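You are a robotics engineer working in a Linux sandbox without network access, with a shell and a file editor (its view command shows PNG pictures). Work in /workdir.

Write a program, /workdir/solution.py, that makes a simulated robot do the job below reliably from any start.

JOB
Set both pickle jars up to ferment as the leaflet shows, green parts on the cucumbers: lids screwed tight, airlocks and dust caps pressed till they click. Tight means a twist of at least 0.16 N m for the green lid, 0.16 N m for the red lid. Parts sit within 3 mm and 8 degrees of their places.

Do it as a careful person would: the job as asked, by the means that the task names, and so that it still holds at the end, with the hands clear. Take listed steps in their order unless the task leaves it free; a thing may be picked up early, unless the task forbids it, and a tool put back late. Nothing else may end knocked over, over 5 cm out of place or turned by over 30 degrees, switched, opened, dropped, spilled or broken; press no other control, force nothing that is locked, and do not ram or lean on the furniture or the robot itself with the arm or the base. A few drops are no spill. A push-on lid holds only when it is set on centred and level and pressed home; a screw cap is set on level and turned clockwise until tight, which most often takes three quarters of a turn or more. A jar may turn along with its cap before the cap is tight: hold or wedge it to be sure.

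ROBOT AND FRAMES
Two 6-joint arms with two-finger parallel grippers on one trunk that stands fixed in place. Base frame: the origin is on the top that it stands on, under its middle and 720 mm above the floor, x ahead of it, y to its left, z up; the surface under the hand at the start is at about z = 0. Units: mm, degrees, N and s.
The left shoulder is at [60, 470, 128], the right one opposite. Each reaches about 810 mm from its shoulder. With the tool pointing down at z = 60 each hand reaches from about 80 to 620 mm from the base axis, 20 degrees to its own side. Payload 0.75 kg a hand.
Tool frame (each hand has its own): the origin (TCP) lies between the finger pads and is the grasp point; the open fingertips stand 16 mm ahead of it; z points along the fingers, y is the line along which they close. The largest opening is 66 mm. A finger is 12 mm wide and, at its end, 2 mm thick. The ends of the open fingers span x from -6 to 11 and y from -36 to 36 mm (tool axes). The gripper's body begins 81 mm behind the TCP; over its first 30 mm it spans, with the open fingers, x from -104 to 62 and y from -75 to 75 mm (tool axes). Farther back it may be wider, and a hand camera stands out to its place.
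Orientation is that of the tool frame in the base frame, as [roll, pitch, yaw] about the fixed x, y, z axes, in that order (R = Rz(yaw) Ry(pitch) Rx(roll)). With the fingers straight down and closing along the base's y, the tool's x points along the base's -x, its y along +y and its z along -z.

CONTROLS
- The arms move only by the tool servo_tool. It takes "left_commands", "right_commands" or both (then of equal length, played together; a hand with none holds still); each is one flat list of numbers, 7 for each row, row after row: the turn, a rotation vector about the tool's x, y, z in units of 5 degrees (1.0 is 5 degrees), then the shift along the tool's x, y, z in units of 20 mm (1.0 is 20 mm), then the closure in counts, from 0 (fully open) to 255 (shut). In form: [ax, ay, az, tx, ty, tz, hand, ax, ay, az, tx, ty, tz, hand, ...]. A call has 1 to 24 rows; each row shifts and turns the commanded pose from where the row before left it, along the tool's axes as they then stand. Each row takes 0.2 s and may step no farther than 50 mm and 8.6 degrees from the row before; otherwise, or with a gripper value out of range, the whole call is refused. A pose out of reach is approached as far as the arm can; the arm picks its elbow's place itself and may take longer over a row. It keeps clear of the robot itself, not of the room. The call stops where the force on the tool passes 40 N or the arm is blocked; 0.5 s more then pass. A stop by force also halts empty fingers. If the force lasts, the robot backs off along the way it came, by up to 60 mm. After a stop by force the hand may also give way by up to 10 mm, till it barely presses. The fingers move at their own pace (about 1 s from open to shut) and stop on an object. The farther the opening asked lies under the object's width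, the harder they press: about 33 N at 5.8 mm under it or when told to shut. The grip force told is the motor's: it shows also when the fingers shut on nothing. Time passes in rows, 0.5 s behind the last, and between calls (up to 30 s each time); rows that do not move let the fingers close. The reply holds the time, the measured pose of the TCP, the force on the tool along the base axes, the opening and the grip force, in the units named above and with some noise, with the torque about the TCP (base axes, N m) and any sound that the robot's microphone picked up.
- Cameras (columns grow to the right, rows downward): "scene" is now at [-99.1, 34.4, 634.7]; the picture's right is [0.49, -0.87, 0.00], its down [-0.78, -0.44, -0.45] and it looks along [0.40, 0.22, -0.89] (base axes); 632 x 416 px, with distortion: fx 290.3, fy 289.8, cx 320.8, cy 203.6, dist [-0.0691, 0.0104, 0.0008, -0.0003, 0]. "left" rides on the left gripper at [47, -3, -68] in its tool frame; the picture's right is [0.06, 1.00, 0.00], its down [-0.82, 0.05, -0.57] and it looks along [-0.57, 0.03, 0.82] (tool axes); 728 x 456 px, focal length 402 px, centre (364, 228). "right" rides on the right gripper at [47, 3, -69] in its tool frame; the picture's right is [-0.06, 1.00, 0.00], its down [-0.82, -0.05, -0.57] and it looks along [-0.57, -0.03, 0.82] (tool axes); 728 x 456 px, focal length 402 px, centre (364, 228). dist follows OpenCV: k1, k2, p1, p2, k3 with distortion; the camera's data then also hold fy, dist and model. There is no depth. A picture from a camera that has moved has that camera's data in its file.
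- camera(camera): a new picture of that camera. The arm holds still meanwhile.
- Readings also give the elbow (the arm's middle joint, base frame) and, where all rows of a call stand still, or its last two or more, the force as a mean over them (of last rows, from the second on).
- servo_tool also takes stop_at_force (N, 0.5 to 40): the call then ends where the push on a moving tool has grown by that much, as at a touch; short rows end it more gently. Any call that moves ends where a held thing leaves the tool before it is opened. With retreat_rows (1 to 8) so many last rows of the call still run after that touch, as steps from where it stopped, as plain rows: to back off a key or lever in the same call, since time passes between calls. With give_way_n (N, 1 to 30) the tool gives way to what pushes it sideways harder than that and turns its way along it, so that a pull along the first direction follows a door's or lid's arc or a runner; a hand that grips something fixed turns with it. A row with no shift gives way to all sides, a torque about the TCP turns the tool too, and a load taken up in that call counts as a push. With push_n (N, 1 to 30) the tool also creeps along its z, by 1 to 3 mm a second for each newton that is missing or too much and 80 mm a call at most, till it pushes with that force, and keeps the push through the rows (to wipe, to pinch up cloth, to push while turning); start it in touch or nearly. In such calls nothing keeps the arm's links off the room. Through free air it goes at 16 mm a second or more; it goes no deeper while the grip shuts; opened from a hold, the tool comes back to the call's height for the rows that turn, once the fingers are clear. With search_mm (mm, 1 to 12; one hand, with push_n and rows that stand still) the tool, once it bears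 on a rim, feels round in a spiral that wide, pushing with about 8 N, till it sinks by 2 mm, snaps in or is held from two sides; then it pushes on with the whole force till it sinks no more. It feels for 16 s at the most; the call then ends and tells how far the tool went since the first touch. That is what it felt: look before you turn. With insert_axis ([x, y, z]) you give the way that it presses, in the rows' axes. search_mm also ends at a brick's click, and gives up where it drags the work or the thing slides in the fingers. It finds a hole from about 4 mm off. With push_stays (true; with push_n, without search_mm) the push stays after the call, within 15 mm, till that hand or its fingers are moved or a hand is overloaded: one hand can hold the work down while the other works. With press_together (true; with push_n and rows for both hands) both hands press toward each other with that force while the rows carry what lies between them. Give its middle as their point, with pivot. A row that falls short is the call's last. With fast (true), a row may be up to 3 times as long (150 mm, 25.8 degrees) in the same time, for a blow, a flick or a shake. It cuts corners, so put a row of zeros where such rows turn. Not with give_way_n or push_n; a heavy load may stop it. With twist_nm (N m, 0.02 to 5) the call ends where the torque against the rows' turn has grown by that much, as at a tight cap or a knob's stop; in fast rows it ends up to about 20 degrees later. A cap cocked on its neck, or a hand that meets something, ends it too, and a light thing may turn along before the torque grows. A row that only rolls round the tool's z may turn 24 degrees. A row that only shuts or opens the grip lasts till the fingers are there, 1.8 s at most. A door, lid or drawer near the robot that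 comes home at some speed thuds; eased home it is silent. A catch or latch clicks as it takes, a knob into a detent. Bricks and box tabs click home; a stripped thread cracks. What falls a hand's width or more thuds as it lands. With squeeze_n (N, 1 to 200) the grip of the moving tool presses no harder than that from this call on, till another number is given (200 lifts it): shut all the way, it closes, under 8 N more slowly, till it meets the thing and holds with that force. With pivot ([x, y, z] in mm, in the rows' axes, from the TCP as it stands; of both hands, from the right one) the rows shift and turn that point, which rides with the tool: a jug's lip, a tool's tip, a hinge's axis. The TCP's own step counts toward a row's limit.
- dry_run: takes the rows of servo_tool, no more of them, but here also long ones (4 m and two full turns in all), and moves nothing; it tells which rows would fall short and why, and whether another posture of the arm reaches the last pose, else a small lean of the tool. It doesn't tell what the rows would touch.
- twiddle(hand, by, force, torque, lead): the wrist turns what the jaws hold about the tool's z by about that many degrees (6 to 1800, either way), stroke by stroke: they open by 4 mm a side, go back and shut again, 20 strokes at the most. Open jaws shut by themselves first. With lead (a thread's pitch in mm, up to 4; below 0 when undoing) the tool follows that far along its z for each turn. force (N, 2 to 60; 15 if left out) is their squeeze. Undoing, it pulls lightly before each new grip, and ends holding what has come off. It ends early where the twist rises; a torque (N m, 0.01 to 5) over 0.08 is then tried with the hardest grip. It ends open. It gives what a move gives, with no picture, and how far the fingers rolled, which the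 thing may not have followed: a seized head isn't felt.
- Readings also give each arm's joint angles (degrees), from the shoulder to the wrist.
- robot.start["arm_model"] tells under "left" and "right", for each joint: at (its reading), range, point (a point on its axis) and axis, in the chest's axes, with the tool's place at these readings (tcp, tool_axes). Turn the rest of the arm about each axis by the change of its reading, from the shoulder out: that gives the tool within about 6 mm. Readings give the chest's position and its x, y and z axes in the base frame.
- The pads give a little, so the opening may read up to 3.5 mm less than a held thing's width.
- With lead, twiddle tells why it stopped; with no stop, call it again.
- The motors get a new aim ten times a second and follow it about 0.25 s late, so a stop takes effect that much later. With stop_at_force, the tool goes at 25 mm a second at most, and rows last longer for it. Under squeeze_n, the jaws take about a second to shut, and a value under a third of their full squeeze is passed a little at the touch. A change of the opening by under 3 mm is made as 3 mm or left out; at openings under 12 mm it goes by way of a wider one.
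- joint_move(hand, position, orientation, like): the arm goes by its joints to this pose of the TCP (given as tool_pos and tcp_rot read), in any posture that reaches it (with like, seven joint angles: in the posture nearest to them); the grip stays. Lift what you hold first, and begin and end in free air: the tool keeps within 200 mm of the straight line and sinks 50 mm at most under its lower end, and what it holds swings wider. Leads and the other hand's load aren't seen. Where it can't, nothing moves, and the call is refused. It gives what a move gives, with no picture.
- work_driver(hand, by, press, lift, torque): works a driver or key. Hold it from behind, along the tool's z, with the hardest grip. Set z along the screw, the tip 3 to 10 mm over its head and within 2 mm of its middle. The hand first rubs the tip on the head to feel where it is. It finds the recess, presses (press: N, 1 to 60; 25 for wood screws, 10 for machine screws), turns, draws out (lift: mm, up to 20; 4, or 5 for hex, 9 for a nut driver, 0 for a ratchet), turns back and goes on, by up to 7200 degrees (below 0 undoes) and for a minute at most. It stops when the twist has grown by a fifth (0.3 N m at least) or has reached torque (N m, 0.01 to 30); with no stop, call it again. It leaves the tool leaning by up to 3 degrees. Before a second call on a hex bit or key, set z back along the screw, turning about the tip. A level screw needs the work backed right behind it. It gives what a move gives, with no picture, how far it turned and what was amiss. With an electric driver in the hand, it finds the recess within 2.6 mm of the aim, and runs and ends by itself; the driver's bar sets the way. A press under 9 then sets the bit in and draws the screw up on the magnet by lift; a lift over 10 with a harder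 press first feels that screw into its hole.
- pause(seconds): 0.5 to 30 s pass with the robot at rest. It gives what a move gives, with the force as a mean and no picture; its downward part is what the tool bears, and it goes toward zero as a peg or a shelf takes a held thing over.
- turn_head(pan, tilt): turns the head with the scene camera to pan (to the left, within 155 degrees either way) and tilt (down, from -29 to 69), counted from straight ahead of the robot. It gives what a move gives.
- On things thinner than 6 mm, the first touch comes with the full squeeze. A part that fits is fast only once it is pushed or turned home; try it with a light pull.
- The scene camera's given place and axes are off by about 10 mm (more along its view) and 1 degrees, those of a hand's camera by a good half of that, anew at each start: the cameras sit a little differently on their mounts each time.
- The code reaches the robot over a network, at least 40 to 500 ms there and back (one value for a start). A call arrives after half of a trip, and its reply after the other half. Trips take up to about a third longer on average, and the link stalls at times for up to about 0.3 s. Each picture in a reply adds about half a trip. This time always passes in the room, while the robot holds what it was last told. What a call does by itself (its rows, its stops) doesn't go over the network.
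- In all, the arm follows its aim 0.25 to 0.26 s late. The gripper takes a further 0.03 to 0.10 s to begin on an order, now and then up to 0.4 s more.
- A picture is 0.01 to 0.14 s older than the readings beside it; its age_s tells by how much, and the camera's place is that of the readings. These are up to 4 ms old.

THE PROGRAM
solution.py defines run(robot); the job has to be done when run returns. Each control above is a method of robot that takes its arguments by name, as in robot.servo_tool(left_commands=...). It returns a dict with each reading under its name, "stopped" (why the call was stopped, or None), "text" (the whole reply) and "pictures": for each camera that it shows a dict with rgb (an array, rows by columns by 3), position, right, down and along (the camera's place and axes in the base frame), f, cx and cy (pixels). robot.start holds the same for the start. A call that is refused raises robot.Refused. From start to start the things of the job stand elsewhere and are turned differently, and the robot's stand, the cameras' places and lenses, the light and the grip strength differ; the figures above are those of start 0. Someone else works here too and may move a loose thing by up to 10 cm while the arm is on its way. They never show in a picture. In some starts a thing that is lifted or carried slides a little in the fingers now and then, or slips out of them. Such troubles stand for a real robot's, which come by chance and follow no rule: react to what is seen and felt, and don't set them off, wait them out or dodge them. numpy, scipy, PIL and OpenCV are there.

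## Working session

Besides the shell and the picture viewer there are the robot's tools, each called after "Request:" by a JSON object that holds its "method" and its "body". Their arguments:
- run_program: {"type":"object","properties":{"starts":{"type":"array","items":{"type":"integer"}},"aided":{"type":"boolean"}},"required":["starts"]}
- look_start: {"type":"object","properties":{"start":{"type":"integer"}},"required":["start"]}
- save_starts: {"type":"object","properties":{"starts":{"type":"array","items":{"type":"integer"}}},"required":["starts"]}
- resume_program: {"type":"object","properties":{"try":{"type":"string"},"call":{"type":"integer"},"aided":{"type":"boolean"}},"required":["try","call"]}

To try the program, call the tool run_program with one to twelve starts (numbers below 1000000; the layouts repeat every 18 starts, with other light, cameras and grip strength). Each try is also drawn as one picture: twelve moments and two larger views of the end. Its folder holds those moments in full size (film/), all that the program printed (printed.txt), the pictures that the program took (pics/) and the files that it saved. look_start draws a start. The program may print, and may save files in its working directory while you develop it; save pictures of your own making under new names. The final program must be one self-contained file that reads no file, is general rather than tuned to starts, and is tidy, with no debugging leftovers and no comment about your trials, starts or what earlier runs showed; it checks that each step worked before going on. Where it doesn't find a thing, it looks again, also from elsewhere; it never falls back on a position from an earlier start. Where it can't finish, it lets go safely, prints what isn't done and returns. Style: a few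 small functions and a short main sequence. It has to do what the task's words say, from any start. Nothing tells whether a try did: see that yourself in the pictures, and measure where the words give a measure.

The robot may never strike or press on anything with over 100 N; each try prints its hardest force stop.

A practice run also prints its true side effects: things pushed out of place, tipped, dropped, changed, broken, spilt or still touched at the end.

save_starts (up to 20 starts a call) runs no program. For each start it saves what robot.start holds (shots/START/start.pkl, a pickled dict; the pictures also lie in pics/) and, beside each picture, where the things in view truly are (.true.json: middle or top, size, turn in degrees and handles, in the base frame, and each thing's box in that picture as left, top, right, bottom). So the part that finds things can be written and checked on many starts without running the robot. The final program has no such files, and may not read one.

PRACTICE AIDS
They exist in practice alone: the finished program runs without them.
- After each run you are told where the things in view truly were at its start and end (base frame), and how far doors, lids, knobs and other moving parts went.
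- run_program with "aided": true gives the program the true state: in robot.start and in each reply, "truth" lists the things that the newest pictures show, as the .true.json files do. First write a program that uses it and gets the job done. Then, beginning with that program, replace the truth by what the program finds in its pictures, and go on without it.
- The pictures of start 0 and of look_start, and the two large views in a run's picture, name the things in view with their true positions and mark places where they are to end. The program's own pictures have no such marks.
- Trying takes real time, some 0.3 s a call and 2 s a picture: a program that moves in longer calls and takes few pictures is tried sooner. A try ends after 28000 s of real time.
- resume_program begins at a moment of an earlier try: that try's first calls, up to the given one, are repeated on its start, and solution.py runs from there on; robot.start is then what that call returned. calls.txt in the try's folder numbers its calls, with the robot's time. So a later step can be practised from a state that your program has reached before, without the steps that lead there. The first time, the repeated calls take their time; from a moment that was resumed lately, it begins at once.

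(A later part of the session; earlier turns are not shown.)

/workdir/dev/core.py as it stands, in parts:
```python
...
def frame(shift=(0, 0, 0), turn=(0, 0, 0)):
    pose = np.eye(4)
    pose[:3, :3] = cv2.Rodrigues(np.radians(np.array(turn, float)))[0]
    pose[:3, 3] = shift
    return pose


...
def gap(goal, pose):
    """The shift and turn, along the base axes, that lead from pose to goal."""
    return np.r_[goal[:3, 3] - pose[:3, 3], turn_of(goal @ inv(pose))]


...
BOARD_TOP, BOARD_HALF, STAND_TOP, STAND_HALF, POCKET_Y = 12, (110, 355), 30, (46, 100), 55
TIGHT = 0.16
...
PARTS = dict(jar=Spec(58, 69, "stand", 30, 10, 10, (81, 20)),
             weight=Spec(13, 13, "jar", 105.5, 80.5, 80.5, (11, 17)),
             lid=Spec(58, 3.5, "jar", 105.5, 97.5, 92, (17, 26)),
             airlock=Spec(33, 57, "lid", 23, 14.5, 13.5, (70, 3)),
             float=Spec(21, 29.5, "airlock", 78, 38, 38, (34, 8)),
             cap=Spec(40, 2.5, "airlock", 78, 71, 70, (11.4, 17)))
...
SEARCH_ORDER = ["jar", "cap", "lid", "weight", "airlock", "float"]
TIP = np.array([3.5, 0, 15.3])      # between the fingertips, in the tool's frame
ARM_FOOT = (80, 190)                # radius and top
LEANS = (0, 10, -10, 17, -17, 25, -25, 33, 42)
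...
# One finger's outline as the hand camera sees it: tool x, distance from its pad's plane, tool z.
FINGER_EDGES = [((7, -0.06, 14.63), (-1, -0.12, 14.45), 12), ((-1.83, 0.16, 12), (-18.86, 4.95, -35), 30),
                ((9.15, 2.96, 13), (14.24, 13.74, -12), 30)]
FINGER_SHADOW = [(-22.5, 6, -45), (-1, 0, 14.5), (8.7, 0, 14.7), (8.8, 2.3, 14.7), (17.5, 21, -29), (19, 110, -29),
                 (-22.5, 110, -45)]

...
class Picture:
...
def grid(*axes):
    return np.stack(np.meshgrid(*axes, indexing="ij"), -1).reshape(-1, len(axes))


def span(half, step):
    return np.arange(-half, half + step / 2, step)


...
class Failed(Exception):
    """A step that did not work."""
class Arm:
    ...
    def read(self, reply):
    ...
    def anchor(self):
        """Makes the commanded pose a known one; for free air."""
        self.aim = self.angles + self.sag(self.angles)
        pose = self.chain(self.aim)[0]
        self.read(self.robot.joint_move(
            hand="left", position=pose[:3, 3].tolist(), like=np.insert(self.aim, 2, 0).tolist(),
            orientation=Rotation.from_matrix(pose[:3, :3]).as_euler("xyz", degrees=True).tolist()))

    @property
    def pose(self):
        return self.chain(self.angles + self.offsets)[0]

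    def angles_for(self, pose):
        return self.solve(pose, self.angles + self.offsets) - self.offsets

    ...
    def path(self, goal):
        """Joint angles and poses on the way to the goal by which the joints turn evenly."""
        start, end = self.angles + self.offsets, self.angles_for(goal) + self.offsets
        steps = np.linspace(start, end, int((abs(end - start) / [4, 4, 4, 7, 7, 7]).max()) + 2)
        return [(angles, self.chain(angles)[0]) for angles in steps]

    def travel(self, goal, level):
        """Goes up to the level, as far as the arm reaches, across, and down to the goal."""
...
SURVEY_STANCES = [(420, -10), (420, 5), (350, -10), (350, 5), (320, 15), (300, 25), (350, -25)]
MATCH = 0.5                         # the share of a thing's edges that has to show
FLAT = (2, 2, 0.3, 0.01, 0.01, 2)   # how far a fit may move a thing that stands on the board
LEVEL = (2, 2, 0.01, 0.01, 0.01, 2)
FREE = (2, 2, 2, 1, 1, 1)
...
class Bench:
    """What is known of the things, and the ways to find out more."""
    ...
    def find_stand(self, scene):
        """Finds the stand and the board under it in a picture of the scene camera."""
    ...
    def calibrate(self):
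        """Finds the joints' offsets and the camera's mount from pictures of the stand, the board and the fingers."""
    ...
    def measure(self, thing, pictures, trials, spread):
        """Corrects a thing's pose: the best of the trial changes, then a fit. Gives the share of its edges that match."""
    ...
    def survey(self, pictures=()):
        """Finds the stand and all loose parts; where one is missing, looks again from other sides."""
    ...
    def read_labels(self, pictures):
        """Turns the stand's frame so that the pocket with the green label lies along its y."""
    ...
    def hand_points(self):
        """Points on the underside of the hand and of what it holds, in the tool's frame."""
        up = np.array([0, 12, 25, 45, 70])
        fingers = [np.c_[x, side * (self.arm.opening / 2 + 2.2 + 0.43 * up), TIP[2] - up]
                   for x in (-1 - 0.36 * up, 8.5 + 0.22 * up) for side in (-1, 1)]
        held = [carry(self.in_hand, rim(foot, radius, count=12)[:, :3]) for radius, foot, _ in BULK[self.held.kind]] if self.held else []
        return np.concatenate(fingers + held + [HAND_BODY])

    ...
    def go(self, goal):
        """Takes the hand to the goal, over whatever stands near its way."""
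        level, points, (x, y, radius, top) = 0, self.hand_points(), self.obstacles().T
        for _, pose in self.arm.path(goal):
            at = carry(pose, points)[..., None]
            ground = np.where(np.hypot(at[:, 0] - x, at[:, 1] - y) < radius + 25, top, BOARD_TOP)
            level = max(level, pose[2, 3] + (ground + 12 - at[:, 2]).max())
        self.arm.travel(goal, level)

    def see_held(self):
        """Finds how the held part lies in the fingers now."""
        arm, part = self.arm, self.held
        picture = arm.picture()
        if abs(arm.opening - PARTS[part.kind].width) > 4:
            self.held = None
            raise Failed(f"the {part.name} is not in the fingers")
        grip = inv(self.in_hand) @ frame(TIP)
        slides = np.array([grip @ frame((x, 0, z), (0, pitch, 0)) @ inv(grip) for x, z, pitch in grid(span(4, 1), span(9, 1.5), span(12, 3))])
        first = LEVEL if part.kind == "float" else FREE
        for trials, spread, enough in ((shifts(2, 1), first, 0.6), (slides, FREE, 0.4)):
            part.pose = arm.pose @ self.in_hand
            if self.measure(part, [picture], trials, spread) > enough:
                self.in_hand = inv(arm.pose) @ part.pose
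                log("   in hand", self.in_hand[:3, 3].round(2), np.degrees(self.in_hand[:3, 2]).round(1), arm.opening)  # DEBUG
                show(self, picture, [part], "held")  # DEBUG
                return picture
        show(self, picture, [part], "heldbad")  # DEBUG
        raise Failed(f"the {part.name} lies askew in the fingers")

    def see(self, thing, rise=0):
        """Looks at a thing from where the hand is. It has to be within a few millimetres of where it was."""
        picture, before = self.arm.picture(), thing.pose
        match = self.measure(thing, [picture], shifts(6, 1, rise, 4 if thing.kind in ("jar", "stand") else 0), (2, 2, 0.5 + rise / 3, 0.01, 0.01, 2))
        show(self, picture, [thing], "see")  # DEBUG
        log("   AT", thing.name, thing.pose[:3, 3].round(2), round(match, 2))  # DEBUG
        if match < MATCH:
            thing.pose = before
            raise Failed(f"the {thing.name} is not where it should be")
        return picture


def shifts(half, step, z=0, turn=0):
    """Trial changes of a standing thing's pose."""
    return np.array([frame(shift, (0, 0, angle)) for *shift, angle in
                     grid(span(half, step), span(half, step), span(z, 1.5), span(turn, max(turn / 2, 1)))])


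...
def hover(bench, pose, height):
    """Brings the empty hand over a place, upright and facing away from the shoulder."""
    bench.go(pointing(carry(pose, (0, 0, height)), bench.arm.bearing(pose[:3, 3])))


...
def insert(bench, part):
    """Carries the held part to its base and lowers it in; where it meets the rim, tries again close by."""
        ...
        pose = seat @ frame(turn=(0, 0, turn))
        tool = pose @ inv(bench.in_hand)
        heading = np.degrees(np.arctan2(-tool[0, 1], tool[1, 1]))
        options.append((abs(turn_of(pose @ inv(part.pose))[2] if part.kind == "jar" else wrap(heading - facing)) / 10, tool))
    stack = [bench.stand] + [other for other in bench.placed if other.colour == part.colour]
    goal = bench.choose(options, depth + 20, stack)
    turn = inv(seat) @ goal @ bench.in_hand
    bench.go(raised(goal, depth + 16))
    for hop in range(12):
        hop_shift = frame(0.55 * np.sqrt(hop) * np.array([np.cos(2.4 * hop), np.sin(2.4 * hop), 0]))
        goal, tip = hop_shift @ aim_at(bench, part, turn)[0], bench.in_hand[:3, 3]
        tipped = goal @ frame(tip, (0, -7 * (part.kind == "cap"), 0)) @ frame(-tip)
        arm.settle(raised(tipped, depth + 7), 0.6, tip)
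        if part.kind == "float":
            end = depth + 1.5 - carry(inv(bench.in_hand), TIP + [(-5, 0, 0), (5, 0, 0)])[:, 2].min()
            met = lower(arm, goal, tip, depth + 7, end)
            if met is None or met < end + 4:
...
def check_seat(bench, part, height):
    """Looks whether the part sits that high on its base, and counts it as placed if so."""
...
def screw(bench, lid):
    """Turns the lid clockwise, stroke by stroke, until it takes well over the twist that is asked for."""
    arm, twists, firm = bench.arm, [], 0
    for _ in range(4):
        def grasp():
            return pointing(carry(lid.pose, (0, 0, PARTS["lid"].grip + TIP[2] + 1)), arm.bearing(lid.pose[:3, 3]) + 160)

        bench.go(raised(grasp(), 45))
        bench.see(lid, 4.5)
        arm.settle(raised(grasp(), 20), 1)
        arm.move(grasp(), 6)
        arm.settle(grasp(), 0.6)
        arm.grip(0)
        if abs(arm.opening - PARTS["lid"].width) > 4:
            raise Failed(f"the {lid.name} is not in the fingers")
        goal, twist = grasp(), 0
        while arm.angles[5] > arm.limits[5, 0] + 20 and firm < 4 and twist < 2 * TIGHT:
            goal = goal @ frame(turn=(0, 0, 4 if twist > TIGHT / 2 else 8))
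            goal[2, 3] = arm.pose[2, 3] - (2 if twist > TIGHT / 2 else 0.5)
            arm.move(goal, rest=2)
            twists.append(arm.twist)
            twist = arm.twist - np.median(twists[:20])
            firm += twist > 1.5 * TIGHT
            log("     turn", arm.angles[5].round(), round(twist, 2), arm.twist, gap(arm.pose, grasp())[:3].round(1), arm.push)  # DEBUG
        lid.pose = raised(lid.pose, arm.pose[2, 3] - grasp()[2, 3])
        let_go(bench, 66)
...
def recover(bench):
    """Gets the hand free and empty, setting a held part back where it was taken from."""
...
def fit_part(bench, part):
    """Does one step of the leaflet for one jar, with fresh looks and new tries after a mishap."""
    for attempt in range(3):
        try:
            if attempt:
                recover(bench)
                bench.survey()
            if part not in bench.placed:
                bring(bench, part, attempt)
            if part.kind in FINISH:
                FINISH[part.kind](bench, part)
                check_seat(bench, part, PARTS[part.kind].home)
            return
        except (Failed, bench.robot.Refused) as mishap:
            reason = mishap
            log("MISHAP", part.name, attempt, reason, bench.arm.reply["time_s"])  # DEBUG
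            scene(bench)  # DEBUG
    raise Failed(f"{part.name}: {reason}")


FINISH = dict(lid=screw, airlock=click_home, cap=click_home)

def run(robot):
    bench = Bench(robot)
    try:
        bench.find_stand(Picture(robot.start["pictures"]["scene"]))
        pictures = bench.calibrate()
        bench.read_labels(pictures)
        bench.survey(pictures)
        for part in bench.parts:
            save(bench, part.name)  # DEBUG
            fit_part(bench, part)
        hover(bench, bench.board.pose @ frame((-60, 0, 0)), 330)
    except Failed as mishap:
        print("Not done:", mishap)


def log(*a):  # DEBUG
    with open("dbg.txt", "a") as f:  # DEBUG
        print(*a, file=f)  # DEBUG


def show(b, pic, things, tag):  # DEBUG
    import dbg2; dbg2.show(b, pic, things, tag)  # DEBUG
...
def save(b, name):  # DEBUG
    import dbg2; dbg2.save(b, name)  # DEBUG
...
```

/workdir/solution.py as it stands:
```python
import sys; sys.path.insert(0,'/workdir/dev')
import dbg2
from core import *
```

```bash
cd /workdir; python - <<'E'
s=open('dev/core.py').read()
def rep(a,b,n=1):
    global s
    assert s.count(a)==n,(a,s.count(a))
    s=s.replace(a,b)
# finger model 0.8 back
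rep("TIP = np.array([3.5, 0, 15.3])","TIP = np.array([2.7, 0, 15.3])")
rep("""FINGER_EDGES = [((7, -0.06, 14.63), (-1, -0.12, 14.45), 12), ((-1.83, 0.16, 12), (-18.86, 4.95, -35), 30),
                ((9.15, 2.96, 13), (14.24, 13.74, -12), 30)]
FINGER_SHADOW = [(-22.5, 6, -45), (-1, 0, 14.5), (8.7, 0, 14.7), (8.8, 2.3, 14.7), (17.5, 21, -29), (19, 110, -29),
                 (-22.5, 110, -45)]""","""FINGER_EDGES = [((6.2, -0.06, 14.63), (-1.8, -0.12, 14.45), 12), ((-2.63, 0.16, 12), (-19.66, 4.95, -35), 30),
                ((8.35, 2.96, 13), (13.44, 13.74, -12), 30)]
FINGER_SHADOW = [(-23.3, 6, -45), (-1.8, 0, 14.5), (7.9, 0, 14.7), (8, 2.3, 14.7), (16.7, 21, -29), (18, 110, -29),
                 (-23.3, 110, -45)]""")
rep("for x in (-1 - 0.36 * up, 8.5 + 0.22 * up)","for x in (-2 - 0.36 * up, 8 + 0.22 * up)")
# anchor
rep("""        self.read(self.robot.joint_move(
            hand="left", position=pose[:3, 3].tolist(), like=np.insert(self.aim, 2, 0).tolist(),
            orientation=Rotation.from_matrix(pose[:3, :3]).as_euler("xyz", degrees=True).tolist()))
""","""        try:
            self.read(self.robot.joint_move(
                hand="left", position=pose[:3, 3].tolist(), like=np.insert(self.aim, 2, 0).tolist(),
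                orientation=Rotation.from_matrix(pose[:3, :3]).as_euler("xyz", degrees=True).tolist()))
        except self.robot.Refused as refusal:  # DEBUG
            log("      ANCHOR REFUSED", refusal)  # DEBUG
            self.aim = self.angles  # DEBUG
        except self.robot.Refused:
            self.aim = self.angles
""")
rep("radius + 25, top, BOARD_TOP)","radius + 25, top, 0).clip(LOW_PARTS)")
rep("ARM_FOOT = (80, 190) ","LOW_PARTS = BOARD_TOP + 35          # the hand keeps above this height, wherever the small parts may be\nARM_FOOT = (80, 190) ")
a=s.index("        slides = np.array([grip @"); b=s.index("    def see(self, thing")
s=s[:a]+'''        slides = np.array([grip @ frame((x, 0, z), (0, pitch, 0)) @ inv(grip)
                           for x, z, pitch in grid(span(4, 1), span(9, 1.5), span(15, 3))])
        fits = []
        for trials, spread, bonus in ((shifts(2, 1), LEVEL if part.kind == "float" else FREE, 0.1), (slides, FREE, 0)):
            part.pose = arm.pose @ self.in_hand
            fits.append((self.measure(part, [picture], trials, spread) + bonus, part.pose))
        match, part.pose = max(fits, key=lambda found: found[0])
        show(self, picture, [part], "held" if match >= 0.45 else "heldbad")  # DEBUG
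        if match < 0.45:
            raise Failed(f"the {part.name} lies askew in the fingers")
        self.in_hand = inv(arm.pose) @ part.pose
        log("   in hand", self.in_hand[:3, 3].round(2), np.degrees(self.in_hand[:3, 2]).round(1), arm.opening)  # DEBUG
        return picture

'''+s[b:]
rep("for hop in range(12):","for hop in range(16):")
rep("goal @ frame(turn=(0, 0, 4 if twist > TIGHT / 2 else 8))","goal @ frame(turn=(0, 0, np.interp(twist, (0.3 * TIGHT, 1.3 * TIGHT), (8, 2.5))))")
rep("        bench.see(lid, 4.5)\n","        before = lid.pose  # DEBUG\n        bench.see(lid, 4.5)\n        log('   HALFDIFF', (gap(lid.pose, before)[:3] @ arm.pose[:3, :2] / 2).round(2))  # DEBUG\n")
rep("for attempt in range(3):","for attempt in range(4):")
a=s.index("def run(robot):"); b=s.index("def log(*a)")
s=s[:a]+'''def look_around(bench):
    """Finds the stand, calibrates the hand's camera on it and finds the parts; failing that, looks from elsewhere."""
    robot, start = bench.robot, bench.arm.pose
    scene = robot.start["pictures"]["scene"]
    for pan, tilt in HEAD_TURNS:
        try:
            bench.find_stand(Picture(scene))
            pictures = bench.calibrate()
            bench.read_labels(pictures)
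            return bench.survey(pictures)
        except Failed as mishap:
            reason = mishap
            log("MISHAP look", reason)  # DEBUG
            bench.arm.offsets, bench.arm.mount = np.zeros(6), bench.arm.read_mount
            bench.arm.travel(start, 0)
            robot.turn_head(pan=pan, tilt=tilt)
            scene = robot.camera(camera="scene")["pictures"]["scene"]
    raise reason


def withdraw(bench):
    """Leaves the hand empty and clear of everything."""
    if bench.held or bench.arm.closure:
        recover(bench)
    hover(bench, bench.board.pose @ frame((-60, 0, 0)), 330)


def run(robot):
    bench, done = Bench(robot), []
    try:
        look_around(bench)
        for part in bench.parts:
            save(bench, part.name)  # DEBUG
            if all(other in done for other in bench.parts[bench.parts.index(part) % 2:bench.parts.index(part):2]):
                done += [part] * fit_part(bench, part)
        withdraw(bench)
    except (Failed, robot.Refused) as mishap:
        print("Stopped:", mishap)
    left = [part.name for part in bench.parts if part not in done]
    print("Not done: " + ", ".join(left) if left else "Both jars are set up.")


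'''+s[b:]
rep('''                check_seat(bench, part, PARTS[part.kind].home)
            return
        except (Failed, bench.robot.Refused) as mishap:
            reason = mishap
            log("MISHAP", part.name, attempt, reason, bench.arm.reply["time_s"])  # DEBUG
            scene(bench)  # DEBUG
    raise Failed(f"{part.name}: {reason}")
''','''                check_seat(bench, part, PARTS[part.kind].home)
            return True
        except (Failed, bench.robot.Refused) as mishap:
            print(f"{part.name}, try {attempt + 1}: {mishap}")
            log("MISHAP", part.name, attempt, mishap, bench.arm.reply["time_s"])  # DEBUG
            scene(bench)  # DEBUG
    recover(bench)
    return False
''')
rep("MATCH = 0.5 ","HEAD_TURNS = [(25, 50), (5, 55), (45, 45), (25, 60)]\nMATCH = 0.5 ")
open('dev/core.py','w').write(s)
E
cat > dev/build.py <<'E'
"""build.py debug|final : writes /workdir/solution.py"""
import sys,re
src=open('/workdir/dev/core.py').read()
if sys.argv[1]=='final':
    src=''.join(l for l in src.splitlines(True) if not l.rstrip().endswith('# DEBUG')).rstrip()+'\n'
    src=re.sub(r'\n{4,}','\n\n\n',src)
else:
    src="import sys; sys.path.insert(0,'/workdir/dev')\nimport dbg2\nfrom core import *\n"
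open('/workdir/solution.py','w').write(src)
E
python dev/build.py final; python -c "import sys; sys.path.insert(0,'/workdir'); import solution; print('ok')"; grep -n "log(\|show(\|truth\|save(\|scene(\|lagfile" solution.py; python dev/build.py debug; python -m pyflakes dev/core.py 2>&1 | head
```

```text
ok
python3.13: No module named pyflakes
```

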